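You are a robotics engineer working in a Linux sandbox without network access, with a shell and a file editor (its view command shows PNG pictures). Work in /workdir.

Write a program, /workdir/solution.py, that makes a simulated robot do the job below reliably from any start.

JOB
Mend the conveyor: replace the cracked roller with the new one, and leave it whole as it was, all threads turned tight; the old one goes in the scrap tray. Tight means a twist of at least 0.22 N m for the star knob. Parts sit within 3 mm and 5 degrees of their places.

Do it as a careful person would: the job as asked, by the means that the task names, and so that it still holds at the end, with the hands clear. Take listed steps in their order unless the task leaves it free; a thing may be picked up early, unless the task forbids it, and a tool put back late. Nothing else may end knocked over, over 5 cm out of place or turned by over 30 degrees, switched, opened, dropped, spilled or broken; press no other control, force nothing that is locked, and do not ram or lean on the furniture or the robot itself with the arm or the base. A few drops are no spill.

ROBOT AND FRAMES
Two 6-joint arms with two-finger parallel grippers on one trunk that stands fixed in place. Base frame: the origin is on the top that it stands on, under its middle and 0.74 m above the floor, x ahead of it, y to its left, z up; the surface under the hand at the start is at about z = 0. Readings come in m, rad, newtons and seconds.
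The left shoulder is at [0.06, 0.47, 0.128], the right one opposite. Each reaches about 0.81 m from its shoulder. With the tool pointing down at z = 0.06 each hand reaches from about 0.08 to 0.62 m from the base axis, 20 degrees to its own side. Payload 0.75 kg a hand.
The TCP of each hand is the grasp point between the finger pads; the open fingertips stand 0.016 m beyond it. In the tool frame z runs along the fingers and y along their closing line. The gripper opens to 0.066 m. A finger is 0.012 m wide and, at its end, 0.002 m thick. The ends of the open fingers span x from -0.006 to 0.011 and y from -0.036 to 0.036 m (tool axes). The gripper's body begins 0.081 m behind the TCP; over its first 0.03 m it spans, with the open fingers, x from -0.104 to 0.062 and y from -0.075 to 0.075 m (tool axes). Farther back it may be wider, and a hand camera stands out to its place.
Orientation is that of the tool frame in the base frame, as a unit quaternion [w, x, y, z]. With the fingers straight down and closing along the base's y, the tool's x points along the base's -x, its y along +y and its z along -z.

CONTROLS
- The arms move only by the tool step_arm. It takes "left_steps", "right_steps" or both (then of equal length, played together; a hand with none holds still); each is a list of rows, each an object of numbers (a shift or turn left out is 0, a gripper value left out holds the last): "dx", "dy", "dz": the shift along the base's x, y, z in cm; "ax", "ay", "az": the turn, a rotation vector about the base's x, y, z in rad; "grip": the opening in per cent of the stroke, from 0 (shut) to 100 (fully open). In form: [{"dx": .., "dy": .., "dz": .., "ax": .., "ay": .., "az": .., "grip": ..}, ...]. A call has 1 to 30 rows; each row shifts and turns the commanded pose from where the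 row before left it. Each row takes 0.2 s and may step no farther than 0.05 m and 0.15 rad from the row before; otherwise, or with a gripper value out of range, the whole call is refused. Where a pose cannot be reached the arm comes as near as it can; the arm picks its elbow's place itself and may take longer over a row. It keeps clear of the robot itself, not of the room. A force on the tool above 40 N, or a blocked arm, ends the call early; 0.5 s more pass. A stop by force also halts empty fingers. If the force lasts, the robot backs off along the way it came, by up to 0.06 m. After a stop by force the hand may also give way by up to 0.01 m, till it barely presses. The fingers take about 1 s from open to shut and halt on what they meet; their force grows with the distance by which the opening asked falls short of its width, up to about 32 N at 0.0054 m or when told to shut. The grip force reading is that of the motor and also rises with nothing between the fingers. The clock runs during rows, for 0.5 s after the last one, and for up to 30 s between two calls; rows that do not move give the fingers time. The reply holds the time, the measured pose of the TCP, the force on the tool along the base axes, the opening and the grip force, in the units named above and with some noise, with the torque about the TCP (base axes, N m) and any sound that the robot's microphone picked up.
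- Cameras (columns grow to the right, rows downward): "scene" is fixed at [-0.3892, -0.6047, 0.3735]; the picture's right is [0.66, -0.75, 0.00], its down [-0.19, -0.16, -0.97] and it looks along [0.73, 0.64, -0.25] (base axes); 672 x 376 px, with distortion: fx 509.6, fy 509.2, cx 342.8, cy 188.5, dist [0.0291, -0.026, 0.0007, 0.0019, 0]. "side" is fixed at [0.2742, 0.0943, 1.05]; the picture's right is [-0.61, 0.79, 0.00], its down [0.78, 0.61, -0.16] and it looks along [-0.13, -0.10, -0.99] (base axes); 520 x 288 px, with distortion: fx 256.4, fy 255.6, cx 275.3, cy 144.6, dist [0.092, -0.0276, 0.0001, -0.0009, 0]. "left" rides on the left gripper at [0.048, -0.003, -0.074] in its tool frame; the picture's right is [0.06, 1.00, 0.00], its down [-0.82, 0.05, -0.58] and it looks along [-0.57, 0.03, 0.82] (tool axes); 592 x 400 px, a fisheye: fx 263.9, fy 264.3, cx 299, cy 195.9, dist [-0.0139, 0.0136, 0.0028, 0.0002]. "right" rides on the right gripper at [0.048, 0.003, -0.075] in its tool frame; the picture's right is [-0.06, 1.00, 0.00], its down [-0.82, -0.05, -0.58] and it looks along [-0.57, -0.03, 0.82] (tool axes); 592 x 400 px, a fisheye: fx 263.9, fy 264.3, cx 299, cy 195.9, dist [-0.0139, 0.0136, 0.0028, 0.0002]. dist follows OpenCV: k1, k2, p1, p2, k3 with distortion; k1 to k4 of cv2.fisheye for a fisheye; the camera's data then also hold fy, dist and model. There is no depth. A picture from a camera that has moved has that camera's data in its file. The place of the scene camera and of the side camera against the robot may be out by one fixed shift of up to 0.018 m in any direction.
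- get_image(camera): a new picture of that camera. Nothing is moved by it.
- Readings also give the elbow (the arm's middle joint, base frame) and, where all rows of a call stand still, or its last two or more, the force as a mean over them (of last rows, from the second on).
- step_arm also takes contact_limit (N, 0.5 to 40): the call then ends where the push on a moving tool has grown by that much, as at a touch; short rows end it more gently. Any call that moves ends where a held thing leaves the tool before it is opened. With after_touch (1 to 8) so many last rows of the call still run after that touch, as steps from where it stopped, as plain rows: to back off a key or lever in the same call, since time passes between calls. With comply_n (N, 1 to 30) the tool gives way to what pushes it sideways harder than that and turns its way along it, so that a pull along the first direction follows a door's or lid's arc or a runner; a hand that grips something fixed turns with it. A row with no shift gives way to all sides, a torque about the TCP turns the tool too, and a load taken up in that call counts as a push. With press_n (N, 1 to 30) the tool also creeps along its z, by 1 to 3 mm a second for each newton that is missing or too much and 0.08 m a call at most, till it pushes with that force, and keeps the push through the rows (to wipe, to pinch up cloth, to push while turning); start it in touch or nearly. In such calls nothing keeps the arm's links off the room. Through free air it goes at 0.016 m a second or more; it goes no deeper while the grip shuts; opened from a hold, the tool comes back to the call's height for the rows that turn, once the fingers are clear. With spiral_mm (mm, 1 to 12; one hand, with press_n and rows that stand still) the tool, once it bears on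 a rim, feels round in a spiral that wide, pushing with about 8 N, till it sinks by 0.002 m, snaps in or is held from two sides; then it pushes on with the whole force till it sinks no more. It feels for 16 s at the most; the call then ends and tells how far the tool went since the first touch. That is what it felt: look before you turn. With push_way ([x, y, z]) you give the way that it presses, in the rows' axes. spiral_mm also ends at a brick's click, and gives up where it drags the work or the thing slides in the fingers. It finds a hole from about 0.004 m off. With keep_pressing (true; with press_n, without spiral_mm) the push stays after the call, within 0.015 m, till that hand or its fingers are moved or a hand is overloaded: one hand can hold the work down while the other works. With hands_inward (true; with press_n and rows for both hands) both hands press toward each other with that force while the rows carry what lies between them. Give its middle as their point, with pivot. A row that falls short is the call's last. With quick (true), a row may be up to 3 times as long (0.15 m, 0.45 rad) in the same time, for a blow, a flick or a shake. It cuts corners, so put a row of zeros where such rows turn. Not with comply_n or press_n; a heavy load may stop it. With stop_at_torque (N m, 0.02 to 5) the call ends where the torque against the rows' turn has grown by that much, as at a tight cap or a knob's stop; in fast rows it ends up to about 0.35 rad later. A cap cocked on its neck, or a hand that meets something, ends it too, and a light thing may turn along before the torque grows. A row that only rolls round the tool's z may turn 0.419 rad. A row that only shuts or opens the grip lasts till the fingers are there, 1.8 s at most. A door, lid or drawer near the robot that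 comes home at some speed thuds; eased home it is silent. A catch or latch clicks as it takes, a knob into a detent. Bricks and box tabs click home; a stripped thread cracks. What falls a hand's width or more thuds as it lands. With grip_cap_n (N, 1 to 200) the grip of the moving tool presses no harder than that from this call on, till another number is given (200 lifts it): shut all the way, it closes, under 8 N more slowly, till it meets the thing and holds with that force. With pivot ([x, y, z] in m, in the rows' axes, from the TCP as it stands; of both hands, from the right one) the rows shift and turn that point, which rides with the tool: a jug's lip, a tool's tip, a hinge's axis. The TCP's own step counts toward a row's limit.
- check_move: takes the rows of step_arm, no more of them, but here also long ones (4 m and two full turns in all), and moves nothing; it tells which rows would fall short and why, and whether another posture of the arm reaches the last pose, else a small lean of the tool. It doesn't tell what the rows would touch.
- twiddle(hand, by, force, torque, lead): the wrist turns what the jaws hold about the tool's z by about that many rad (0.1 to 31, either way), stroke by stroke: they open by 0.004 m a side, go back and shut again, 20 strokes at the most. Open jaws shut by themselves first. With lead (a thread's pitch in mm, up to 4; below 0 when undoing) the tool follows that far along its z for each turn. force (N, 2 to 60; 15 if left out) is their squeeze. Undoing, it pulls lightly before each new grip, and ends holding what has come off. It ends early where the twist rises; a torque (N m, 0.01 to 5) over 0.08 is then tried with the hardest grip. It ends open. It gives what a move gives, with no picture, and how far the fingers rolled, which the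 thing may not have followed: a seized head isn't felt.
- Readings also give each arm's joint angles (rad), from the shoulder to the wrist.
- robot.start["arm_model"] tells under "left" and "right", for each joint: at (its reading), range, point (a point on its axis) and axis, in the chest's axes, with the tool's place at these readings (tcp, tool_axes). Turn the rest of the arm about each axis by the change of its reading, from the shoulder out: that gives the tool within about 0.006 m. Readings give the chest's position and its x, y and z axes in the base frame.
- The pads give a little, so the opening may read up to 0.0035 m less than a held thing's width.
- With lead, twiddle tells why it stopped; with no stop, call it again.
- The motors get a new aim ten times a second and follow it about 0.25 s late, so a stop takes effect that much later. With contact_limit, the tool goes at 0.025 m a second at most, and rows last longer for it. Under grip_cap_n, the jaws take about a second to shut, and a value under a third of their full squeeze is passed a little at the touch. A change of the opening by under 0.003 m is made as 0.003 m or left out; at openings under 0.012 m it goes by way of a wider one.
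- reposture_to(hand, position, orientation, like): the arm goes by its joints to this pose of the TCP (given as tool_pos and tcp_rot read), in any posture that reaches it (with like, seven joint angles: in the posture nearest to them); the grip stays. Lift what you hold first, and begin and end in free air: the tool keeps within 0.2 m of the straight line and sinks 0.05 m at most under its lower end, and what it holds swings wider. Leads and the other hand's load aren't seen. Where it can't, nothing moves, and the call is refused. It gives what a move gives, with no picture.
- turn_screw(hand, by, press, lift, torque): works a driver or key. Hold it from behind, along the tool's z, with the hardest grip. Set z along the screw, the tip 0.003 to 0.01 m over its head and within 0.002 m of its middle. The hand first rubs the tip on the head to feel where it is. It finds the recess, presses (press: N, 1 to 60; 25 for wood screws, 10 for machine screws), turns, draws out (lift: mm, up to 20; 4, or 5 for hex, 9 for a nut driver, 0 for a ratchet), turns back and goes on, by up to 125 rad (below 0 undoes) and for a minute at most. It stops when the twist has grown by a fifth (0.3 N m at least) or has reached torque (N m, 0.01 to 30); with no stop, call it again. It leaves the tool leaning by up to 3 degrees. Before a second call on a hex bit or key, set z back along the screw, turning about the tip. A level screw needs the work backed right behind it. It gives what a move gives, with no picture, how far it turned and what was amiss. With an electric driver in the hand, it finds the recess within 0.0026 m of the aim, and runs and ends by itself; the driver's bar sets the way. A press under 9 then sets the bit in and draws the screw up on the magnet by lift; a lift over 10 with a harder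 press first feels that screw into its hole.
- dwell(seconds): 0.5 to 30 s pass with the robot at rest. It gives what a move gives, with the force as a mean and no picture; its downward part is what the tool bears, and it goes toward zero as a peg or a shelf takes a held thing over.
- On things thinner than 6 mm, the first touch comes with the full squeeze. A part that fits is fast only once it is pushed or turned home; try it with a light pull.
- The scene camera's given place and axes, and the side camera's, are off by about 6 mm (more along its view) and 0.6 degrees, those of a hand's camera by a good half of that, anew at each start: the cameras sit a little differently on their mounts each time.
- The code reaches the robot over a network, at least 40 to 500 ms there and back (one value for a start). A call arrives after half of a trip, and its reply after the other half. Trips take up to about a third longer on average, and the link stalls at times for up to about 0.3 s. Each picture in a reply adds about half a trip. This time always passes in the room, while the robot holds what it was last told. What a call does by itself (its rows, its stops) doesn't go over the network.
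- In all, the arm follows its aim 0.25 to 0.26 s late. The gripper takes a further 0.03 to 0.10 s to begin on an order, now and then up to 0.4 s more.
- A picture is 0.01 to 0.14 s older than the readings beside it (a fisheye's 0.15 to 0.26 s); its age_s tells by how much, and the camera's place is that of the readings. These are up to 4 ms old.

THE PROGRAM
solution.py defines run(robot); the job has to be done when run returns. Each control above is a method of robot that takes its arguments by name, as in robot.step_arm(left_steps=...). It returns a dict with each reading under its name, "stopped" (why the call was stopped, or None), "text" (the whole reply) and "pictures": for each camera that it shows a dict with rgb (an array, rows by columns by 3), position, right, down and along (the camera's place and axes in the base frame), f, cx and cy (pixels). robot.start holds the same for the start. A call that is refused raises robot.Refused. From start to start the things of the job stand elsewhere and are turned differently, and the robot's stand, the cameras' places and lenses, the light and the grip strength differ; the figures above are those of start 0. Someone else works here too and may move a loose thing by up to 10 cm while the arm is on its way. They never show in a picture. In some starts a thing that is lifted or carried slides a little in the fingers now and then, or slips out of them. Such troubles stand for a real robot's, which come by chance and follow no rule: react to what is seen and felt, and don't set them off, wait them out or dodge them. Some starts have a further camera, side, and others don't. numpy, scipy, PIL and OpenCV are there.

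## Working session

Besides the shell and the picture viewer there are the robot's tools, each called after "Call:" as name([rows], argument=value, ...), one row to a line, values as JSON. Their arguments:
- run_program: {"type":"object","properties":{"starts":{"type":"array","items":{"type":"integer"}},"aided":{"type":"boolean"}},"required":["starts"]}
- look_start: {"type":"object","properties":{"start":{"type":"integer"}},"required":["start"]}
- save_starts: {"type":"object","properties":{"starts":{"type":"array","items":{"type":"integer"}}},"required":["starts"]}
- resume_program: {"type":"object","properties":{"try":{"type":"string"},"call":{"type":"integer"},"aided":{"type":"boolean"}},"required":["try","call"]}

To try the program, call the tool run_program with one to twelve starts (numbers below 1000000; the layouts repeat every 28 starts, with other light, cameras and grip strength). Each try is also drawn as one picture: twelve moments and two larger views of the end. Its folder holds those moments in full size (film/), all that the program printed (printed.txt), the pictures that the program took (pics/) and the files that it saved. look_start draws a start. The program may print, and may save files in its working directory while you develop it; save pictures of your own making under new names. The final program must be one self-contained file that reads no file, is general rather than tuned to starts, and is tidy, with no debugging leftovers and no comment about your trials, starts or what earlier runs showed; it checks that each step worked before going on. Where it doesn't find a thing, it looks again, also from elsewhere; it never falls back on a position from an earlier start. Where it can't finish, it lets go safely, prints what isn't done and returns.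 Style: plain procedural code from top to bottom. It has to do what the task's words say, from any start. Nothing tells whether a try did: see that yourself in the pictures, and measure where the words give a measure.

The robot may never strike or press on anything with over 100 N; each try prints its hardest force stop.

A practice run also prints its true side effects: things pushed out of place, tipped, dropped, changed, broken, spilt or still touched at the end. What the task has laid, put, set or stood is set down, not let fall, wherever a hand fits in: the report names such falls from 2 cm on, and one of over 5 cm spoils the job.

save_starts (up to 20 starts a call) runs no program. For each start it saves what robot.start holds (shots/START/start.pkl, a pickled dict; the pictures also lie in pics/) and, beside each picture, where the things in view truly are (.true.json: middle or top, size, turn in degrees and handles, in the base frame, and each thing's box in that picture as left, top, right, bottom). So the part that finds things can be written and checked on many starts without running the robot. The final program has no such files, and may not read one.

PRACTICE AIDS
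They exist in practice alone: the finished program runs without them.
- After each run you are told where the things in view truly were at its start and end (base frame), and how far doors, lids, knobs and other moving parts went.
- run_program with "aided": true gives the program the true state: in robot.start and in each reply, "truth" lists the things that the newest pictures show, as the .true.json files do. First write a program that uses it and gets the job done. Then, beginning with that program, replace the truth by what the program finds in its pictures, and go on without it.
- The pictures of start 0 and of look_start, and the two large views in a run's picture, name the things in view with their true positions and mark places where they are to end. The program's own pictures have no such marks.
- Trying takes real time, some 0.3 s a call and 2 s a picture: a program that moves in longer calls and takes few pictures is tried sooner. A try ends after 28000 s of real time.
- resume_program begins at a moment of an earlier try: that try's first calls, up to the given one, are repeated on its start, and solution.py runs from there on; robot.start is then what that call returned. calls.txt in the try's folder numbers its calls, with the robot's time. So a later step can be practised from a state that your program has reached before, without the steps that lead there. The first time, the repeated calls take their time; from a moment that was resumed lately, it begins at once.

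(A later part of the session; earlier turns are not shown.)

Call:
run_program(starts=[144,146,150,152,157,167,163,154], aided=true)

```text
start 144: the program ran to its end; ended at 499 s after 259 calls; force stops 0; side effects: none; picture: runs/033_start144/film.png
truly, at the start (base frame, m): yellow roller middle [0.18, 0.07, 0.046], turned -90.0 degrees; yellow roller middle [0.18, 0.01, 0.046], turned -90.0 degrees; new roller middle [0.055, -0.194, 0.016], turned 137.0 degrees; yellow roller middle [0.18, -0.11, 0.046], turned -90.0 degrees; side guide middle [0.25, -0.02, 0.063], turned -90.0 degrees; side guide middle [0.11, -0.02, 0.063], turned 90.0 degrees; star knob middle [0.252, -0.021, 0.075], turned -90.0 degrees; star knob middle [0.108, -0.021, 0.075], turned -90.0 degrees; cracked roller middle [0.18, -0.05, 0.046], turned -90.0 degrees; scrap top [0.246, 0.254, 0.004], turned -97.0 degrees; leaflet middle [0.467, -0.084, 0.133], turned -93.0 degrees; scrap tray middle [0.246, 0.254, 0.018], turned -97.0 degrees
truly, at the end (base frame, m): yellow roller middle [0.18, 0.07, 0.046], turned -90.0 degrees; yellow roller middle [0.18, 0.01, 0.046], turned -90.0 degrees; new roller middle [0.055, -0.194, 0.016], turned 137.0 degrees; yellow roller middle [0.18, -0.11, 0.046], turned -90.0 degrees; side guide middle [0.233, -0.329, 0.015], turned -90.0 degrees; side guide middle [0.11, -0.02, 0.063], turned 90.0 degrees; star knob middle [-0.134, -0.263, 0.021], turned -5.0 degrees; star knob middle [0.108, -0.021, 0.075], turned -90.0 degrees; cracked roller middle [0.18, -0.05, 0.046], turned -90.0 degrees; scrap top [0.246, 0.254, 0.004], turned -97.0 degrees; scrap tray middle [0.246, 0.254, 0.018], turned -97.0 degrees; leaflet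 middle [0.467, -0.084, 0.133], turned -93.0 degrees
Given up: the far guide is not in the fingers. Not done: step far guide, put in far guide
real 701 cpu 87 pics 32

start 146: the program ran to its end; ended at 592 s after 335 calls; force stops 0; side effects: none; picture: runs/033_start146/film.png
truly, at the start (base frame, m): yellow roller middle [0.18, 0.12, 0.046], turned -90.0 degrees; yellow roller middle [0.18, 0.06, 0.046], turned -90.0 degrees; new roller middle [0.242, -0.268, 0.016], turned 58.0 degrees; yellow roller middle [0.18, -0.06, 0.046], turned -90.0 degrees; side guide middle [0.25, 0.03, 0.063], turned -90.0 degrees; side guide middle [0.11, 0.03, 0.063], turned 90.0 degrees; star knob middle [0.252, 0.029, 0.075], turned -90.0 degrees; star knob middle [0.108, 0.029, 0.075], turned -90.0 degrees; cracked roller middle [0.18, 0.0, 0.046], turned -90.0 degrees; scrap top [0.235, 0.351, 0.004], turned -121.0 degrees; leaflet middle [0.43, -0.06, 0.133], turned -93.0 degrees; scrap tray middle [0.235, 0.351, 0.018], turned -121.0 degrees
truly, at the end (base frame, m): yellow roller middle [0.18, 0.12, 0.045], turned -90.0 degrees; yellow roller middle [0.18, 0.06, 0.046], turned -90.0 degrees; new roller middle [0.242, -0.268, 0.016], turned 58.0 degrees; yellow roller middle [0.18, -0.06, 0.046], turned -90.0 degrees; side guide middle [0.047, 0.217, 0.015], turned -97.0 degrees; side guide middle [0.11, 0.03, 0.063], turned 90.0 degrees; star knob middle [-0.085, 0.198, 0.021], turned 55.0 degrees; star knob middle [0.108, 0.029, 0.075], turned -90.0 degrees; cracked roller middle [0.18, 0.0, 0.046], turned -90.0 degrees; scrap top [0.235, 0.351, 0.004], turned -121.0 degrees; scrap tray middle [0.235, 0.351, 0.018], turned -121.0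 degrees; leaflet middle [0.43, -0.06, 0.133], turned -93.0 degrees
Given up: the far guide is not in the fingers. Not done: put in far guide
real 845 cpu 105 pics 39

start 150: the program ran to its end; ended at 546 s after 277 calls; force stops 0; side effects: none; picture: runs/033_start150/film.png
truly, at the start (base frame, m): yellow roller middle [0.28, 0.02, 0.046], turned -90.0 degrees; yellow roller middle [0.28, -0.04, 0.046], turned -90.0 degrees; new roller middle [0.43, -0.138, 0.016], turned -180.0 degrees; yellow roller middle [0.28, -0.16, 0.046], turned -90.0 degrees; side guide middle [0.35, -0.07, 0.063], turned -90.0 degrees; side guide middle [0.21, -0.07, 0.063], turned 90.0 degrees; star knob middle [0.352, -0.071, 0.075], turned -90.0 degrees; star knob middle [0.208, -0.071, 0.075], turned -90.0 degrees; cracked roller middle [0.28, -0.1, 0.046], turned -90.0 degrees; scrap top [0.343, 0.256, 0.004], turned -99.0 degrees; scrap tray middle [0.343, 0.256, 0.018], turned -99.0 degrees; leaflet middle [0.59, -0.107, 0.133], turned -87.0 degrees
truly, at the end (base frame, m): yellow roller middle [0.28, 0.02, 0.046], turned -90.0 degrees; yellow roller middle [0.28, -0.04, 0.046], turned -90.0 degrees; new roller middle [0.482, -0.135, 0.016], turned 3.0 degrees; yellow roller middle [0.28, -0.16, 0.045], turned -90.0 degrees; side guide middle [0.35, -0.07, 0.063], turned -90.0 degrees; side guide middle [0.21, -0.07, 0.063], turned 90.0 degrees; star knob middle [0.36, -0.359, 0.021], turned 3.0 degrees; star knob middle [0.208, -0.071, 0.075], turned -90.0 degrees; cracked roller middle [0.28, -0.1, 0.046], turned -90.0 degrees; scrap top [0.343, 0.256, 0.004], turned -99.0 degrees; scrap tray middle [0.343, 0.256, 0.018], turned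 -99.0 degrees; leaflet middle [0.59, -0.107, 0.133], turned -87.0 degrees
The conveyor is mended.
real 786 cpu 123 pics 36

start 152: the program ran to its end; ended at 811 s after 293 calls; force stops 0; side effects: none; picture: runs/033_start152/film.png
truly, at the start (base frame, m): yellow roller middle [0.33, -0.03, 0.046], turned -90.0 degrees; yellow roller middle [0.33, -0.09, 0.046], turned -90.0 degrees; new roller middle [0.483, -0.194, 0.016], turned -3.0 degrees; yellow roller middle [0.33, -0.21, 0.046], turned -90.0 degrees; side guide middle [0.4, -0.12, 0.063], turned -90.0 degrees; side guide middle [0.26, -0.12, 0.063], turned 90.0 degrees; star knob middle [0.402, -0.121, 0.075], turned -90.0 degrees; star knob middle [0.258, -0.121, 0.075], turned -90.0 degrees; cracked roller middle [0.33, -0.15, 0.046], turned -90.0 degrees; scrap top [0.303, 0.165, 0.004], turned -80.0 degrees; scrap tray middle [0.303, 0.165, 0.018], turned -80.0 degrees; leaflet middle [0.632, -0.198, 0.133], turned -91.0 degrees
truly, at the end (base frame, m): yellow roller middle [0.33, -0.03, 0.046], turned -90.0 degrees; yellow roller middle [0.33, -0.09, 0.046], turned -90.0 degrees; new roller middle [0.483, -0.194, 0.016], turned -3.0 degrees; yellow roller middle [0.33, -0.21, 0.046], turned -90.0 degrees; side guide middle [0.228, -0.298, 0.015], turned -86.0 degrees; side guide middle [0.26, -0.12, 0.063], turned 90.0 degrees; star knob middle [0.399, -0.423, 0.021], turned 10.0 degrees; star knob middle [0.258, -0.121, 0.075], turned -90.0 degrees; cracked roller middle [0.33, -0.15, 0.046], turned -90.0 degrees; scrap top [0.303, 0.165, 0.004], turned -80.0 degrees; scrap tray middle [0.303, 0.165, 0.018], turned -80.0 degrees; leaflet middle [0.632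, -0.198, 0.133], turned -91.0 degrees
Given up: the far guide is not seen clearly. Not done: step far guide, step far guide, put in far guide
real 1275 cpu 388 pics 60

start 157: the program ran to its end; ended at 629 s after 328 calls; force stops 0; side effects: none; picture: runs/033_start157/film.png
truly, at the start (base frame, m): yellow roller middle [0.28, 0.12, 0.046], turned -90.0 degrees; yellow roller middle [0.28, 0.06, 0.046], turned -90.0 degrees; new roller middle [0.374, -0.306, 0.016], turned 46.0 degrees; yellow roller middle [0.28, -0.06, 0.046], turned -90.0 degrees; side guide middle [0.35, 0.03, 0.063], turned -90.0 degrees; side guide middle [0.21, 0.03, 0.063], turned 90.0 degrees; star knob middle [0.352, 0.029, 0.075], turned -90.0 degrees; star knob middle [0.208, 0.029, 0.075], turned -90.0 degrees; cracked roller middle [0.28, 0.0, 0.046], turned -90.0 degrees; scrap top [0.329, 0.35, 0.004], turned -80.0 degrees; leaflet middle [0.545, 0.044, 0.133], turned -91.0 degrees; scrap tray middle [0.329, 0.35, 0.018], turned -80.0 degrees
truly, at the end (base frame, m): yellow roller middle [0.28, 0.12, 0.045], turned -90.0 degrees; yellow roller middle [0.28, 0.06, 0.046], turned -90.0 degrees; new roller middle [0.374, -0.306, 0.016], turned 46.0 degrees; yellow roller middle [0.28, -0.06, 0.046], turned -90.0 degrees; side guide middle [0.158, 0.283, 0.015], turned -89.0 degrees; side guide middle [0.21, 0.03, 0.063], turned 90.0 degrees; star knob middle [0.239, 0.281, 0.021], turned -36.0 degrees; star knob middle [0.208, 0.029, 0.075], turned -90.0 degrees; cracked roller middle [0.28, 0.0, 0.046], turned -90.0 degrees; scrap top [0.329, 0.35, 0.004], turned -80.0 degrees; scrap tray middle [0.329, 0.35, 0.018], turned -80.0 degrees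; leaflet middle [0.545, 0.044, 0.133], turned -91.0 degrees
Given up: the far guide is not in the fingers. Not done: step far guide, step far guide, put in far guide
real 950 cpu 128 pics 36

start 167: the program ran to its end; ended at 661 s after 249 calls; force stops 0; side effects: none; picture: runs/033_start167/film.png
truly, at the start (base frame, m): yellow roller middle [0.23, -0.03, 0.046], turned -90.0 degrees; yellow roller middle [0.23, -0.09, 0.046], turned -90.0 degrees; new roller middle [0.078, -0.142, 0.016], turned -6.0 degrees; yellow roller middle [0.23, -0.21, 0.046], turned -90.0 degrees; side guide middle [0.3, -0.12, 0.063], turned -90.0 degrees; side guide middle [0.16, -0.12, 0.063], turned 90.0 degrees; star knob middle [0.302, -0.121, 0.075], turned -90.0 degrees; star knob middle [0.158, -0.121, 0.075], turned -90.0 degrees; cracked roller middle [0.23, -0.15, 0.046], turned -90.0 degrees; scrap top [0.417, 0.15, 0.004], turned -102.0 degrees; leaflet middle [0.471, -0.184, 0.133], turned -94.0 degrees; scrap tray middle [0.417, 0.15, 0.018], turned -102.0 degrees
truly, at the end (base frame, m): yellow roller middle [0.23, -0.03, 0.046], turned -90.0 degrees; yellow roller middle [0.23, -0.09, 0.046], turned -90.0 degrees; new roller middle [0.078, -0.142, 0.016], turned -6.0 degrees; yellow roller middle [0.23, -0.21, 0.046], turned -90.0 degrees; side guide middle [0.358, -0.25, 0.003], turned -92.0 degrees; side guide middle [0.16, -0.12, 0.063], turned 90.0 degrees; star knob middle [0.376, -0.593, 0.021], turned 3.0 degrees; star knob middle [0.158, -0.121, 0.075], turned -90.0 degrees; cracked roller middle [0.23, -0.15, 0.046], turned -90.0 degrees; scrap top [0.417, 0.15, 0.004], turned -102.0 degrees; leaflet middle [0.485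, -0.184, 0.133], turned -92.0 degrees; scrap tray middle [0.417, 0.15, 0.018], turned -102.0 degrees
Given up: the far guide is not seen clearly. Not done: step far guide, step far guide, put in far guide
real 1098 cpu 341 pics 44

start 163: the program ran to its end; ended at 425 s after 236 calls; force stops 0; side effects: none; picture: runs/033_start163/film.png
truly, at the start (base frame, m): yellow roller middle [0.18, 0.07, 0.046], turned -90.0 degrees; yellow roller middle [0.18, 0.01, 0.046], turned -90.0 degrees; new roller middle [0.004, -0.199, 0.016], turned 69.0 degrees; yellow roller middle [0.18, -0.11, 0.046], turned -90.0 degrees; side guide middle [0.25, -0.02, 0.063], turned -90.0 degrees; side guide middle [0.11, -0.02, 0.063], turned 90.0 degrees; star knob middle [0.252, -0.021, 0.075], turned -90.0 degrees; star knob middle [0.108, -0.021, 0.075], turned -90.0 degrees; cracked roller middle [0.18, -0.05, 0.046], turned -90.0 degrees; scrap top [0.137, 0.241, 0.004], turned -59.0 degrees; leaflet middle [0.45, -0.063, 0.133], turned -90.0 degrees; scrap tray middle [0.137, 0.241, 0.018], turned -59.0 degrees
truly, at the end (base frame, m): yellow roller middle [0.18, 0.07, 0.046], turned -90.0 degrees; yellow roller middle [0.18, 0.01, 0.046], turned -90.0 degrees; new roller middle [0.004, -0.199, 0.016], turned 69.0 degrees; yellow roller middle [0.18, -0.11, 0.046], turned -90.0 degrees; side guide middle [0.25, -0.019, 0.063], turned -90.0 degrees; side guide middle [0.11, -0.02, 0.063], turned 90.0 degrees; star knob middle [0.316, -0.498, 0.021], turned -8.0 degrees; star knob middle [0.108, -0.021, 0.075], turned -90.0 degrees; cracked roller middle [0.18, -0.05, 0.046], turned -90.0 degrees; scrap top [0.137, 0.241, 0.004], turned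 -59.0 degrees; scrap tray middle [0.137, 0.241, 0.018], turned -59.0 degrees; leaflet middle [0.452, -0.063, 0.133], turned -89.0 degrees
The conveyor is mended.
real 601 cpu 61 pics 29

start 154: the program ran to its end; ended at 1039 s after 489 calls; force stops 0; side effects: none; picture: runs/033_start154/film.png
truly, at the start (base frame, m): yellow roller middle [0.23, 0.12, 0.046], turned -90.0 degrees; yellow roller middle [0.23, 0.06, 0.046], turned -90.0 degrees; new roller middle [0.282, -0.156, 0.016], turned 78.0 degrees; yellow roller middle [0.23, -0.06, 0.046], turned -90.0 degrees; side guide middle [0.3, 0.03, 0.063], turned -90.0 degrees; side guide middle [0.16, 0.03, 0.063], turned 90.0 degrees; star knob middle [0.302, 0.029, 0.075], turned -90.0 degrees; star knob middle [0.158, 0.029, 0.075], turned -90.0 degrees; cracked roller middle [0.23, 0.0, 0.046], turned -90.0 degrees; scrap top [0.399, 0.3, 0.004], turned -60.0 degrees; leaflet middle [0.504, -0.056, 0.133], turned -93.0 degrees; scrap tray middle [0.399, 0.3, 0.018], turned -60.0 degrees
truly, at the end (base frame, m): yellow roller middle [0.23, 0.12, 0.046], turned -90.0 degrees; yellow roller middle [0.23, 0.06, 0.046], turned -90.0 degrees; new roller middle [0.282, -0.156, 0.016], turned 78.0 degrees; yellow roller middle [0.23, -0.06, 0.046], turned -90.0 degrees; side guide middle [0.197, 0.226, 0.048], turned 88.0 degrees; side guide middle [0.16, 0.03, 0.063], turned 90.0 degrees; star knob middle [0.302, 0.229, 0.021], turned -29.0 degrees; star knob middle [0.158, 0.029, 0.075], turned -90.0 degrees; cracked roller middle [0.23, 0.0, 0.046], turned -90.0 degrees; scrap top [0.399, 0.3, 0.004], turned -60.0 degrees; scrap tray middle [0.399, 0.3, 0.018], turned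 -60.0 degrees; leaflet middle [0.504, -0.056, 0.133], turned -93.0 degrees
Given up: there is no room to lay the far guide. Not done: step far guide, put in far guide
real 1596 cpu 305 pics 52
```

```bash
cd /workdir && cat build.sh && wc -l src/*.py && cat src/p4.py
```

```text
#!/bin/bash
# build.sh last.py [try call]
cd /workdir/src
cat p1.py p2.py p3.py $1 devlib.py > ../solution.py
if [ -n "$2" ]; then sed -i "s/^RESUME=None/RESUME=('$2',$3)/" ../solution.py; fi
python3 -m py_compile ../solution.py
   47 src/devlib.py
  206 src/p1.py
  216 src/p2.py
  207 src/p3.py
  968 src/p4.py
   18 src/x1.py
   32 src/x2.py
   16 src/x3.py
   14 src/x4.py
   17 src/x5.py
   16 src/x6.py
   21 src/x7.py
 1778 total

# ---------------------------------------------------------------- what is known of the things

TILTS = [(frame(R=turn([a, 0, 0]) @ turn([0, 0, flip])), .2 * abs(a))
         for a in np.radians([0, 7, -7, 14, -14, 21, -21, 28, -28]) for flip in (0, np.pi)]
KNOB_GRIP = KNOB_HEIGHT + .004
HOME = .003
SAME = np.eye(4)
ENDWISE = (SAME, level([0, -.026, 0], np.pi))

# Of each kind of thing:
#   solids, colour   its model
#   rest, face       the heights of its origin and of its face when it lies on the table
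#   yaws             the headings to try when searching
#   starts           the poses near a guess from which a fit is begun, each with a doubt
#   depth, tilt      how far a guess may be off in height and in tilt
#   turns, holds     the turns that leave it the same and the ways to hold it, each with a cost
#   gaps, opening    the least and the greatest gap of the jaws that hold it, and their opening to take it
#   shifts           how far it may move in them, along and about its axes
#   rim, clear       the heights over its seat at which it bears on the rim and at which it is clear
KINDS = {
    'knob': dict(
        solids=KNOB, colour=DARK, rest=0., face=.036, yaws=[0.],
        starts=[(level([0, 0, 0], a), 0) for a in np.radians([0, 36, 18, 54])], depth=.008, tilt=.03,
        turns=[(level([0, 0, 0], a), 0) for a in np.arange(5) * 2 * np.pi / 5],
        holds=[(down([0, 0, KNOB_GRIP], -1.03), 0)], gaps=(.0245, .0365), opening=.046,
        shifts=[.002, .002, .002, .025, .025, .3], rim=.006, clear=.019),
    'fallen knob': dict(
        solids=moved(FALLEN, KNOB), face=.015, yaws=np.radians(range(0, 360, 20)),
        starts=[(SAME, 0), (level([0, 0, 0], np.pi), 0)], turns=[(SAME, 0)],
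        holds=[(frame([.01, 0, .0165], turn([0, b, 0])) @ down([0, 0, .008], a), 0)
               for a in (0, np.pi) for b in (.65, .5)]),
    'guide': dict(
        solids=GUIDE, colour=BLUE, rest=0., face=.008, yaws=np.radians(range(0, 180, 5)),
        starts=[(frame([x, 0, 0]) @ S, .12 * (x != 0)) for x in (0, -.02, .02, -.04, .04, -.06, .06) for S in ENDWISE],
        depth=.0003, tilt=.03, turns=[(SAME, 0)],
        holds=[(down([0, 0, .029], a) @ frame([-.012, 0, 0]), 0) for a in (0, np.pi)], gaps=(.0015, .0094),
        opening=.022, shifts=[.004, .0003, .003, .003, .04, .01], rim=.016, clear=.021),
    # One end of it lies on something. It is taken across its whole width, as it may also have rolled.
    'leaning guide': dict(
        face=.03, depth=.01, tilt=.15, gaps=(.0015, .045), opening=.06,
        starts=[(frame([0, 0, .125 * abs(b)], turn([0, b, 0])) @ S, .1) for b in (-.3, .3, -.15, .15) for S in ENDWISE],
        holds=[(down([x, -.012, .012], a), .1 * abs(x)) for x in (0, -.02, .02, -.04, .04) for a in (0, np.pi)]),
    'roller': dict(
        solids=ROLLER, colour=WARM, rest=ROLLER_RADIUS, face=.02, yaws=np.radians(range(0, 180, 10)),
        starts=[(SAME, 0)], depth=.008, tilt=.03, turns=TILTS,
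        holds=[(down([x, 0, .008]), 4 * abs(x)) for x in (0, -.015, .015)], gaps=(.025, .037), opening=.041,
        shifts=[.005, .0015, .003, 1e-4, .06, .03], rim=.008, clear=.024),
    'tray': dict(
        solids=TRAY, colour=RED, rest=0., face=.02, yaws=np.radians(range(0, 180, 10)),
        starts=[(SAME, 0)], depth=.008, tilt=.03),
    'cradle': dict(
        solids=CRADLE, colour=BROWN, rest=0., face=.008, yaws=np.radians(range(0, 180, 15)),
        starts=[(SAME, 0)], tilt=.03),
}
# The kinds that a dropped part of each colour may be found as.
FORMS = {DARK: ('knob', 'fallen knob'), BLUE: ('guide', 'leaning guide')}

ROBOT = [rod([0, 0, 0], [0, 0, .095], .042), rod([0, 0, .09], [-.15, 0, .56], .02),
         box([-.26, -.08, .52], [-.06, .08, .7])] \
    + [rod([.06, y, 0], [.06, y, .15], .105) for y in (-.47, .47)] \
    + [box([-.15, y - .06, 0], [0, y + .06, .06]) for y in (-.47, .47)]
TABLE = [box([-2, -2, -1], [2, 2, 0])]
# In the conveyor's frame: the space behind it in which the leaflet leans, and the reach of the bench.
LEAFLET = moved(frame([.13, 0, 0], turn([0, .46, 0])), [box([0, -.38, -.1], [.4, .3, .36])])
BENCH = np.array([.4, .6])
FLOOR = np.dstack([GRID, 0 * GRID[..., 0]])


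def add_thing(name, kind, seat=None, **changes):
    """state is 'seated' (in the conveyor), 'held', 'loose' or 'lost'; pose is where it was last seen."""
    thing = SimpleNamespace(**{'sought': KINDS[kind]['colour'], **KINDS[kind], **changes}, name=name, kind=kind,
                            seat=seat, pose=seat, place=None, missed=[], state='lost' if seat is None else 'seated')
    job.things.append(thing)
    return thing


def held_thing():
    return next((t for t in job.things if t.state == 'held'), None)


def solids_of(state, but=None):
    return [s for t in job.things if t.state == state and t is not but for s in moved(t.pose, t.solids)]


def obstacles(but=None):
    return ROBOT + moved(job.conveyor, FRAME) + solids_of('seated', but) + solids_of('loose', but)


def hand_points(gap):
    """Points on the outside of the hand, in the tool frame."""
    depths = np.linspace(-.017, .072, 13)
    marks = [-.017, .005, .028, .05, .072]
    fingers = [[np.interp(d, marks, xs), side * (gap / 2 + np.interp(d, marks, [.002, .012, .021, .025, .025])), -d]
               for d in depths for side in (-1, 1)
               for xs in ([-.004, -.01, -.018, -.028, -.02], [.01, .016, .024, .032, .025])]
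    blocks = [([-.022, 0, .025], np.linspace(-.078, .078, 9), [-.072, -.1]),
              ([.044, .066], [-.018, 0, .018], [-.065, -.09]), ([-.035, .035], [-.035, .035], [-.15, -.2]),
              ([-.106, -.08, -.055], [-.028, 0, .028], [-.1, -.125, -.15])]
    return np.vstack([fingers] + [np.stack(np.meshgrid(*b), -1).reshape(-1, 3) for b in blocks])


def surface_points(thing):
    return outline(moved(frame([0, 0, -1]), thing.solids), .015)[0] + [0, 0, 1]


def footprint(thing):
    """Points on a thing and on the ends of the fingers that take it."""
    fingers = put(thing.holds[0][0], hand_points(thing.opening))
    return np.vstack([surface_points(thing), fingers[fingers[:, 2] < .042]])


# ---------------------------------------------------------------- planning the hands' ways

def backed(T, distance):
    return T @ frame([0, 0, -distance])


def strain(arm, T):
    """The cost of a pose near the end of the arm's reach or of its roll, or with the elbow far back."""
    out = (put(T, [0, 0, -WRIST_BACK]) - arm.shoulder)[:2]
    twist = (heading(as_read(arm, T)) - np.arctan2(out[1], out[0])) % (2 * np.pi) - np.pi
    return 12 * max(0, stretch(arm, raised(T, .03)) - .58) + max(0, abs(twist) - 2.7) + .3 * max(0, .27 - length(out))


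def room_for(poses, P, solids):
    """How clear of the solids these points of the tool are at each pose."""
    poses = np.array(poses)
    return clearance(np.einsum('nij,pj->npi', poses[:, :3, :3], P) + poses[:, None, :3, 3], solids).min(1)


def choose(arm, options, gap, thing):
    """The index of the best of (tool pose, cost): clear of things, easy to reach and with little turning."""
    poses, P = [T for T, _ in options], hand_points(gap)
    room = np.min([room_for([backed(T, d) for T in poses], P, obstacles(thing)) for d in (0, .045)]
                  + [4 * room_for(poses, P, TABLE)], 0)
    costs = np.interp(room, [-.1, 0, .005, .02], [4, .05, .01, 0]) \
        - 3 * np.minimum(room_for(poses, P, moved(job.conveyor, LEAFLET)), 0) \
        + [cost + strain(arm, T) + .004 * length(apart(pose(arm), T)[3:]) for T, cost in options]
    i = costs.argmin()  # DEV
    note('choose', i, 'of', len(options), 'cost', round(costs[i], 3), 'room', mm(room[i]), 'stretch', mm(stretch(arm, poses[i])), 'lean', deg(poses[i][:2, 2]))  # DEV
    return costs.argmin()


def plan_way(arm, T):
    """A way up, across and down to a pose, as low and straight as keeps the hand and its load clear of everything."""
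    thing, here, shares = held_thing(), pose(arm), np.linspace(0, 1, 12)
    P = np.vstack([hand_points(arm.gap)] + ([put(thing.in_hand, surface_points(thing))] if thing else []))
    things, leaflet = TABLE, []
    if job.conveyor is not None:
        things, leaflet = TABLE + obstacles()[len(ROBOT):], moved(job.conveyor, LEAFLET)
    (ax, ay), (bx, by) = here[:2, 3], T[:2, 3]
    corners = [(max(ax, bx, .2), ay), (max(ax, bx, .2), by), (ax, by), (bx, ay), (.14, .22 * arm.side),
               (0, .22 * arm.side), (.27, .36 * arm.side)]
    best = np.inf, None
    for via in [[]] + [[frame([x, y, 0], F[:3, :3])] for x, y in corners for F in (here, T)]:
        marks = [here] + via + [T]
        detour = length(np.diff([F[:2, 3] for F in marks], axis=0)).sum() - length(T[:2, 3] - here[:2, 3])
        extra = .005 * detour + sum(.001 + .1 * strain(arm, raised(F, .12)) for F in via)
        if extra > best[0]:
            continue
        joints = [arm.q] + [joints_for(arm, raised(F, max(0, .12 - F[2, 3]))) for F in marks[1:]]
        turns = [corrected(arm, forward(arm, a + s * (b - a))[0])[:3, :3]
                 for a, b in zip(joints, joints[1:]) for s in shares]
        for height in np.arange(.09, .25, .015):
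            cost = extra + .01 * (height - .09)
            if cost > best[0]:
                break
            way = [raised(F, max(0, height - F[2, 3])) for F in marks]
            line = [A[:3, 3] + s * (B[:3, 3] - A[:3, 3]) for A, B in zip(way, way[1:]) for s in shares]
            poses = [frame(p, R) for p, R in zip(line, turns)]
            climbs = [between(A, B, s) for A, B in ((here, way[0]), (T, way[-1])) for s in (.3, .6)]
            cost += max(0, .016 - room_for(poses, P, things).min()) \
                + max(0, .016 - room_for(poses + climbs, P, ROBOT).min()) \
                + .25 * max(0, -room_for(poses, P, leaflet).min())
            best = min(best, (cost, way), key=lambda plan: plan[0])
    note('travel', arm.name, 'cost', mm(best[0]), [mm(F[:3, 3]) for F in best[1]])  # DEV
    return best[1] + [T]


def travel(arm, T):
    """Goes to a pose by a clear way; tells whether it got there."""
    sync(arm)
    for F in plan_way(arm, T):
        d = apart(pose(arm), within_reach(arm, F))
        if length(d[:3]) > .005 or length(d[3:]) > .03:
            stopped = move(arm, F, .025 if held_thing() else .035)
            check_hold(arm)
            if stopped:
                raise Trouble(f'the {arm.name} hand was stopped on its way')
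    if length(pose(arm)[:3, 3] - T[:3, 3]) > .025: note('SHORT', mm(pose(arm)[:3, 3] - T[:3, 3]))  # DEV
    return length(pose(arm)[:3, 3] - T[:3, 3]) < .025


def park(arm):
    travel(arm, down([.34, .38 * arm.side, .27]))


def use(arm):
    """Only one hand is over the work at a time."""
    if job.active is not arm:
        park(job.active)
        job.active = arm


def nearer_arm(*poses):
    return min(job.arms.values(), key=lambda arm: max(length(T[:2, 3] - arm.shoulder[:2]) for T in poses))


# ---------------------------------------------------------------- looking

NARROW, WIDE = (12, 6, 3, 2), (30, 15, 7, 3, 2)
SEEN = .55
VIEWPOINTS = ((.17, .2), (.24, .08), (.12, .27))


def in_the_way(pic, but=None):
    """Everything known that may hide something in this picture."""
    load = held_thing()
    return obstacles(but) + (moved(pic['frame'] @ inv(job.active.mount) @ load.in_hand, load.solids) if load else [])


def fit_in_room(pic, T, solids, others, spread, **options):
    """fit, with poses in the base frame."""
    C = inv(pic['frame'])
    T, count, share = fit(pic, C @ T, solids, moved(C, others), np.array(spread), **options)
    return pic['frame'] @ T, count, share


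def take_error(arm, pic, seen_at):
    """Corrects the arm's readings so that the conveyor in this picture is where it belongs."""
    pic['frame'] = job.conveyor @ inv(seen_at) @ pic['frame']
    true = pic['frame'] @ inv(arm.mount)
    arm.shift, arm.tilt = true[:3, 3] - pic['read'][:3, 3], turn_of(true[:3, :3] @ pic['read'][:3, :3].T)
    pic['frame'] = corrected(arm, pic['read']) @ arm.mount


def locate_hand(arm, pic, but=None, least=30):
    """Fits the conveyor, but for one part, to correct the arm's readings. Tells whether enough of it was seen."""
    solids = FRAME + moved(inv(job.conveyor), solids_of('seated', but))
    others = [s for t in job.things if t.state == 'held' for s in moved(pose(arm) @ t.in_hand, t.solids)]
    others += solids_of('loose') + (moved(but.pose, but.solids) if but and but.state == 'seated' else [])
    for spread, reaches in (([.004] * 3 + [.015] * 3, NARROW), ([.01] * 3 + [.04] * 3, WIDE)):
        T, count, share = fit_in_room(pic, job.conveyor, solids, others, spread, reaches=reaches,
                                      pivot=inv(arm.mount)[:3, 3], shades=[BLUE, WARM])
        if count >= least and share > .6:
            take_error(arm, pic, T)
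            note('locate', arm.name, count, round(share, 2), mm(arm.shift), deg(arm.tilt), 'at', mm(put(inv(job.conveyor), pose(arm)[:3, 3])), 'roll', round(roll(arm), 1))  # DEV
            return True
        if least == 30: note('locate FAILED', count, round(share, 2))  # DEV
    return False


def located_picture(arm, but=None):
    """A picture in which the conveyor shows where the hand is; taken from higher up if need be."""
    for height in (0, .025, .025):
        if height:
            lift(arm, height)
        pic = picture(arm)
        if locate_hand(arm, pic, but):
            return pic
    raise Trouble('the conveyor is not seen where it should be')


def measure(pic, thing, T, shift, depth):
    """Fits a thing that lies near this pose. Gives its pose and how well it is seen, from 0 to 1."""
    middle = np.mean([F[:3, 3] for _, F, _, _ in thing.solids[:2]], 0)
    spread = [shift, shift, depth, thing.tilt, thing.tilt, .3 if thing.colour == DARK else .1]
    best = T, 0
    for reaches in (NARROW, WIDE):
        for S, doubt in thing.starts:
            found, count, share = fit_in_room(pic, T @ S, thing.solids, in_the_way(pic, thing), spread,
                                              pivot=put(inv(pic['frame']) @ T @ S, middle), reaches=reaches)
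            # From above a guide looks much the same either way round, so the way it last lay is preferred.
            doubt += .15 * (thing.colour == BLUE and found[:3, 0] @ thing.pose[:3, 0] < 0)
            best = max(best, (found, share * ramp(count, 8, 24) - doubt), key=lambda pair: pair[1])
            if best[1] > .85:
                return best
    return best


def resting(thing, T):
    """The pose of a thing that rests on the table and is seen at this one."""
< truncated lines 304-651 >
... move(arm, raised(T, .016), .008, free=.006, contact_limit=20)
    left = lower(arm, T, .02)
    note('laid', thing.name, mm(left))  # DEV
    if left > .012:
        lift(arm, .03)
        return False
    at = pose(arm) @ thing.in_hand
    let_go(arm, thing, 'loose', level(np.r_[at[:2, 3], target[2, 3]], heading(at)))
    return True


def choose_place(arm, thing, reserved):
    """Finds a bare place on the table for a part, easy to reach and with room round it; tells whether there is one."""
    solids = obstacles(thing) + moved(job.conveyor, LEAFLET) + [s for t in reserved for s in moved(t.place, t.solids)]
    local, reach = put(inv(job.conveyor), FLOOR)[..., :2], length(GRID - arm.shoulder[:2])
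    free = job.bare & (abs(local) < BENCH - [.03, .05]).all(-1) & (abs(local) > [.085, .125]).any(-1)
    for height in (.003, ROLLER_RADIUS):
        free &= clearance(FLOOR + [0, 0, height], solids) > .001
    free = cv2.distanceTransform(free.astype(np.uint8), cv2.DIST_L2, 5) * CELL
    cells = np.argwhere((free > .01) & (reach > .2) & (reach < .55))
    at = FLOOR[tuple(cells.T)]
    above = np.min([clearance(at + [0, 0, z], solids) - r for z, r in ((.12, .04), (.17, .09), (.27, .09))], 0)
    cost = .02 * length(at - thing.seat[:3, 3]) + .2 * np.maximum(abs(reach[tuple(cells.T)] - .38) - .12, 0) \
        + .15 * np.maximum(.18 - clearance(at + [0, 0, .2], ROBOT[:2]), 0)
    best = -1, 0, None
    for yaw in np.radians([0, 30, -30, 60, -60, 90, -90]) if thing.kind == 'guide' else (0,):
        start = level([0, 0, thing.rest], heading(thing.seat) + yaw)
        offsets = np.unique(np.round(put(start, footprint(thing))[:, :2] / CELL).astype(int), axis=0)
        index = np.clip(cells[:, None] + offsets, 0, np.array(free.shape) - 1)
        room = np.minimum(free[index[..., 0], index[..., 1]].min(1), above)
        merit = np.minimum(room, .028) - cost - .002 * abs(yaw) - (room < .008)
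        if len(merit) and merit.max() > best[0]:
            best = merit.max(), room[merit.argmax()], frame(at[merit.argmax()]) @ start
    thing.place = best[2]
    if thing.place is not None: note('place', thing.name, mm(thing.place[:2, 3]), deg(heading(thing.place)), 'room', mm(best[1]), 'merit', mm(best[0]))  # DEV
    return thing.place is not None


def reserve_place(arm, thing):
    reserved = [t for t in job.things if t.place is not None and t.state == 'seated' and t is not thing]
    if not (choose_place(arm, thing, reserved) or choose_place(arm, thing, [])):
        raise Trouble(f'there is no room to lay the {thing.name}')


def place_is_bare(arm, thing):
    """Looks past the held thing whether anything has come to its place."""
    pic = picture(arm)
    measure_held(arm, pic, thing)
    taken = cv2.erode(coloured_cells(pic, in_the_way(pic))[0].astype(np.uint8), np.ones((5, 5))) > 0
    job.bare &= ~taken
    known = room_for([thing.place], surface_points(thing), solids_of('loose'))[0]
    return known > .005 and (clearance(FLOOR[taken] + [0, 0, .01], moved(thing.place, thing.solids)) > .02).all()


def lay_aside(arm, thing):
    """Lays the held thing at its place on the table, or at another if that will not do."""
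    for _ in range(4):
        if thing.place is None:
            reserve_place(arm, thing)
        target = aim_load(arm, thing, thing.place)
        if travel(arm, raised(target, .055) @ inv(thing.in_hand)) and place_is_bare(arm, thing) \
                and set_down(arm, thing, target):
            return
        note('PLACE TAKEN')  # DEV
        job.bare &= length(GRID - thing.place[:2, 3]) > .02
        thing.place = None
    raise Trouble(f'no bare place is found for the {thing.name}')


def bring_home(arm, thing, target):
    """Lowers the held thing onto or into its seat; where it stays too high, feels round for the hole or notch."""
    travel(arm, raised(target, thing.clear + .02) @ inv(thing.in_hand))
    measure_held(arm, located_picture(arm), thing)
    for _ in range(4):
        settle(arm, raised(target, thing.clear + .004) @ inv(thing.in_hand), .002, 3)
        measure_held(arm, located_picture(arm), thing)
        T = target @ inv(thing.in_hand)
        settle(arm, raised(T, thing.clear), .0007, free=.006)
        left = lower(arm, T, .003)
        note('home', thing.name, mm(left), mm(apart(target, pose(arm) @ thing.in_hand)[:3]))  # DEV
        if HOME < left < thing.rim + HOME:
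            play(arm, [row(np.zeros(6))] * 3, press_n=5, spiral_mm=3)
            check_hold(arm)
            T[:2, 3] = pose(arm)[:2, 3]
            left = lower(arm, T, .003)
            note('home FELT', thing.name, mm(left), mm(apart(target, pose(arm) @ thing.in_hand)[:3]))  # DEV
        if left < HOME:
            return
        lift(arm, thing.clear + .004 - left)
    raise Trouble(f'the {thing.name} does not go into its seat')


def sits_home(arm, thing):
    """Looks whether a part that was let go sits in its seat."""
    jaws(arm, OPEN)
    T, quality = measure(located_picture(arm, thing), thing, thing.seat, .003, .005)
    off = apart(thing.seat, T)
    note('check', thing.name, round(quality, 2), mm(off[:3]), deg(off[3:]))  # DEV
    return quality > .5 and length(off[:2]) < .003 and abs(off[2]) < .0035 \
        and (thing.kind == 'knob' or length(off[4:]) < .04)


# ---------------------------------------------------------------- the knobs

HALF_STROKE, THREAD_LENGTH = 2.8, .0062


def along_guide(arm, p):
    """Of the two tool poses here whose camera looks along the guide, the one wound back farther."""
    poses = [down(p, heading(job.conveyor) + a) for a in (-np.pi / 2, np.pi / 2)]
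    rolls = [joints_for(arm, T)[5] * arm.roll_sense for T in poses]
    return poses[np.argmin([r if abs(r) < ROLL_RANGE - .2 else 9 for r in rolls])]


def reach_knob(arm, knob):
    use(arm)
    jaws(arm, OPEN)
    travel(arm, along_guide(arm, put(knob.seat, [0, 0, KNOB_HEIGHT + .05])))


def regrip(arm, knob, angle):
    """Opens, rolls the wrist to this angle, centres the fingers on the knob's head and grips it."""
    if play(arm, relax_rows(arm) + [grip_row(knob.opening)] + relax_rows(arm, .003) + roll_rows(arm, angle)):
        raise Trouble(f'the fingers catch beside the {knob.name}')
    close_round(arm, knob, down(put(knob.pose, [0, 0, KNOB_GRIP]), heading(pose(arm)) + np.pi))


def turn_knob(arm, knob, to, step=.41, **options):
    """Rolls the wrist to this angle with the knob, and keeps count of its height on the thread."""
    before = roll(arm)
    stopped = play(arm, roll_rows(arm, to, step), **options)
    knob.rise = min(knob.rise - (roll(arm) - before) * THREAD_PITCH / (2 * np.pi), THREAD_LENGTH)
    knob.pose = raised(knob.seat, max(knob.rise, 0))
    note('turned', round(roll(arm) - before, 2), 'rise', mm(knob.rise), mm(put(inv(knob.seat), pose(arm)[:3, 3])), 'gap', mm(arm.gap), 'twist', round(arm.twist, 2), 'lag', mm((arm.aim - arm.q)[5] * arm.roll_sense), arm.force)  # DEV
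    return stopped


def comes_off(arm, knob):
    """Pulls lightly at the gripped knob, and lifts it off if it is free."""
    start = pose(arm)
    for pull in (.005, .011):
        move(arm, raised(start, pull), free=0)
        note('pull', mm(pull), mm(pose(arm)[2, 3] - start[2, 3]), arm.force)  # DEV
        if pose(arm)[2, 3] < start[2, 3] + pull / 2 or not holds(arm, knob):
            return False
    knob.state, knob.in_hand = 'held', inv(start) @ down(put(knob.pose, [0, 0, KNOB_GRIP]), heading(start) + np.pi) \
        @ inv(knob.holds[0][0])
    lift(arm, knob.clear - .008)
    return True


def unscrew(arm, knob):
    reach_knob(arm, knob)
    located_picture(arm)
    for _ in range(14):
        regrip(arm, knob, HALF_STROKE)
        turn_knob(arm, knob, -HALF_STROKE)
        if knob.rise > THREAD_LENGTH - .001 and comes_off(arm, knob):
            return
    raise Trouble(f'the {knob.name} does not come off')


def start_thread(arm, knob):
    """Sets the held knob on its stud and turns it until a light pull shows that the thread has taken."""
    start = raised(knob.seat, THREAD_LENGTH)
    for _ in range(4):
        T = along_guide(arm, put(start, [0, 0, KNOB_GRIP]))
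        bring_home(arm, knob, level(start[:3, 3], heading(T @ knob.in_hand)))
        knob.state, knob.rise = 'seated', THREAD_LENGTH
        turn_knob(arm, knob, HALF_STROKE, .2, stop_at_torque=.2)
        if not comes_off(arm, knob):
            return
    raise Trouble(f'the thread of the {knob.name} does not take')


def tighten(arm, knob):
    """Turns on in small steps. Tells whether the knob bore the full twist twice running."""
    firm = 0
    for n in range(20):
        turn_knob(arm, knob, arm.aim[5] * arm.roll_sense + (.015 if firm else .05))
        firm = firm + 1 if arm.twist > KNOB_TWIST else 0
        if firm == 2 or (n > 5 and arm.twist < .1):
            break
    return firm == 2


def screw_down(arm, knob):
    """Runs the knob down its thread, slowly near the end, and tightens it."""
    for _ in range(14):
        regrip(arm, knob, -HALF_STROKE)
        if turn_knob(arm, knob, HALF_STROKE, .41 if knob.rise > .002 else .15, stop_at_torque=.15):
            if roll(arm) > HALF_STROKE - .6:
                regrip(arm, knob, 0.)
            if tighten(arm, knob):
                play(arm, relax_rows(arm) + [grip_row(knob.opening)])
                return lift(arm, .045)
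    raise Trouble(f'the {knob.name} does not get tight')


# ---------------------------------------------------------------- the steps of the job

def take_off(thing):
    arm = job.fitter
    if thing.state == 'lost':
        search(arm, thing)
    if thing.state == 'seated' or thing.kind == 'leaning guide':
        (unscrew if thing.kind == 'knob' else grasp)(arm, thing)
        lay_aside(arm, thing)


def lies_in_tray(arm, roller):
    inside = abs(put(inv(job.tray.pose), FLOOR)[..., :2]) < [.085, .045]
    area = table_view(picture(arm), .03)[0][inside.all(-1), roller.sought].sum() * CELL ** 2
    note('in tray', round(area * 1e4, 1))  # DEV
    return area > .0005


def scrap(roller):
    arm, tray = nearer_arm(job.tray.pose), job.tray
    grasp(arm, roller)
    for _ in range(5):
        # The tray is first seen from aside, where the roller does not hide it.
        away = unit(job.conveyor[:2, 3] - tray.pose[:2, 3])
        views = [(down(np.r_[tray.pose[:2, 3] + .15 * away, .19], np.arctan2(away[1], away[0]) + a), 0)
                 for a in (-1.5, 1.5)]
        travel(arm, views[choose(arm, views, arm.gap, roller)][0])
        if not look_at(arm, tray):
            continue
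        inside = raised(tray.pose, TRAY_FLOOR + ROLLER_RADIUS)
        travel(arm, raised(aim_load(arm, roller, inside), .065) @ inv(roller.in_hand))
        measure_held(arm, picture(arm), roller)
        if look_at(arm, tray) and set_down(
                arm, roller, aim_load(arm, roller, raised(tray.pose, TRAY_FLOOR + ROLLER_RADIUS))):
            if lies_in_tray(arm, roller):
                return
            roller.state = 'lost'
            break
    raise Trouble(f'the {roller.name} is not in the {tray.name}')


def put_in(thing):
    arm = job.fitter if thing.colour == BLUE else nearer_arm(thing.pose, thing.seat)
    grasp(arm, thing)
    bring_home(arm, thing, aim_load(arm, thing, thing.seat))
    let_go(arm, thing, 'seated', thing.seat)
    if not sits_home(arm, thing):
        thing.state = 'lost'
        raise Trouble(f'the {thing.name} does not sit right')


def put_on(knob):
    arm = job.fitter
    if knob.state == 'seated':
        reach_knob(arm, knob)
        located_picture(arm, knob)
    else:
        grasp(arm, knob)
        start_thread(arm, knob)
    screw_down(arm, knob)
    reach_knob(arm, knob)
    if not sits_home(arm, knob) and knob.rise > .0015:
        take_off(knob)
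        raise Trouble(f'the {knob.name} was tight before it was down')


def free_hand(arm):
    """Lays aside what the hand holds or, failing that, sets it down right here; then opens and draws back."""
    thing = held_thing()
    if thing:
        try:
            lift(arm, .03)
            return lay_aside(arm, thing)
        except Trouble:
            if thing.state == 'held':
                lower(arm, raised(pose(arm), thing.rest - (pose(arm) @ thing.in_hand)[2, 3]), .01)
                thing.state, thing.pose = 'lost', pose(arm) @ thing.in_hand
    play(arm, relax_rows(arm) + [grip_row(min(OPEN, arm.gap + .012))])
    move(arm, backed(pose(arm), .05), .012, free=.006)


def persist(step, thing):
    """Does a step, and begins it anew after a trouble."""
    for attempt in range(8):
        try:
            note('=====', step.__name__, thing.name)  # DEV
            if attempt:
                free_hand(job.active)
            return step(thing)
        except Trouble as trouble:
            note('TROUBLE', trouble)  # DEV
            if attempt == 7:
                raise


def plan_job():
    """Finds all the things and gives the steps of the job."""
    slot, pics = survey()
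    ends = (('near', -1), ('far', 1))
    knobs = [add_thing(f'{end} knob', 'knob', job.conveyor @ knob_seat(side), rise=0.) for end, side in ends]
    guides = [add_thing(f'{end} guide', 'guide', job.conveyor @ guide_seat(side)) for end, side in ends]
    for y in set(SLOTS) - {slot}:
        add_thing('roller', 'roller', job.conveyor @ roller_seat(y))
    # The cracked roller only goes in the tray, so it may also be held aslant.
    old = add_thing('cracked roller', 'roller', job.conveyor @ roller_seat(slot), sought=BROWN, holds=[
        (frame([x, 0, 0], turn([0, b, 0])) @ down([0, 0, .008]), 2 * abs(x) + .1 * abs(b))
        for x in (0, -.02, .02) for b in np.radians([0, 12, -12, 24, -24, 34, -34])])
    new, job.tray = add_thing('new roller', 'roller', sought=YELLOW), add_thing('scrap tray', 'tray')
    new.seat = old.seat
    spot(pics, add_thing('cradle', 'cradle'))
    for thing in (new, job.tray):
        if not spot(pics, thing):
            search(job.active, thing)
    job.fitter = nearer_arm(*[knob.seat for knob in knobs])
    for thing in guides + knobs:
        reserve_place(job.fitter, thing)
    return [(take_off, thing) for thing in knobs + guides] + [(scrap, old), (put_in, new)] \
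        + [(put_in, guide) for guide in guides[::-1]] + [(put_on, knob) for knob in knobs[::-1]]


def run(robot):
    set_up(robot)
    job.conveyor, job.things, job.active = None, [], job.arms['right']
    steps = None
    try:
        steps = plan_job()
        while steps:
            persist(*steps[0])
            steps.pop(0)
        print('The conveyor is mended.')
    except (Trouble, robot.Refused) as trouble:
        print(f'Given up: {trouble}. Not done:',
              ', '.join(f'{step.__name__} {thing.name}'.replace('_', ' ') for step, thing in steps or []) or 'all')
    try:
        if steps:
            free_hand(job.active)
        park(job.active)
    except (Trouble, robot.Refused) as trouble:
        print(f'The hand could not be cleared: {trouble}.')
```

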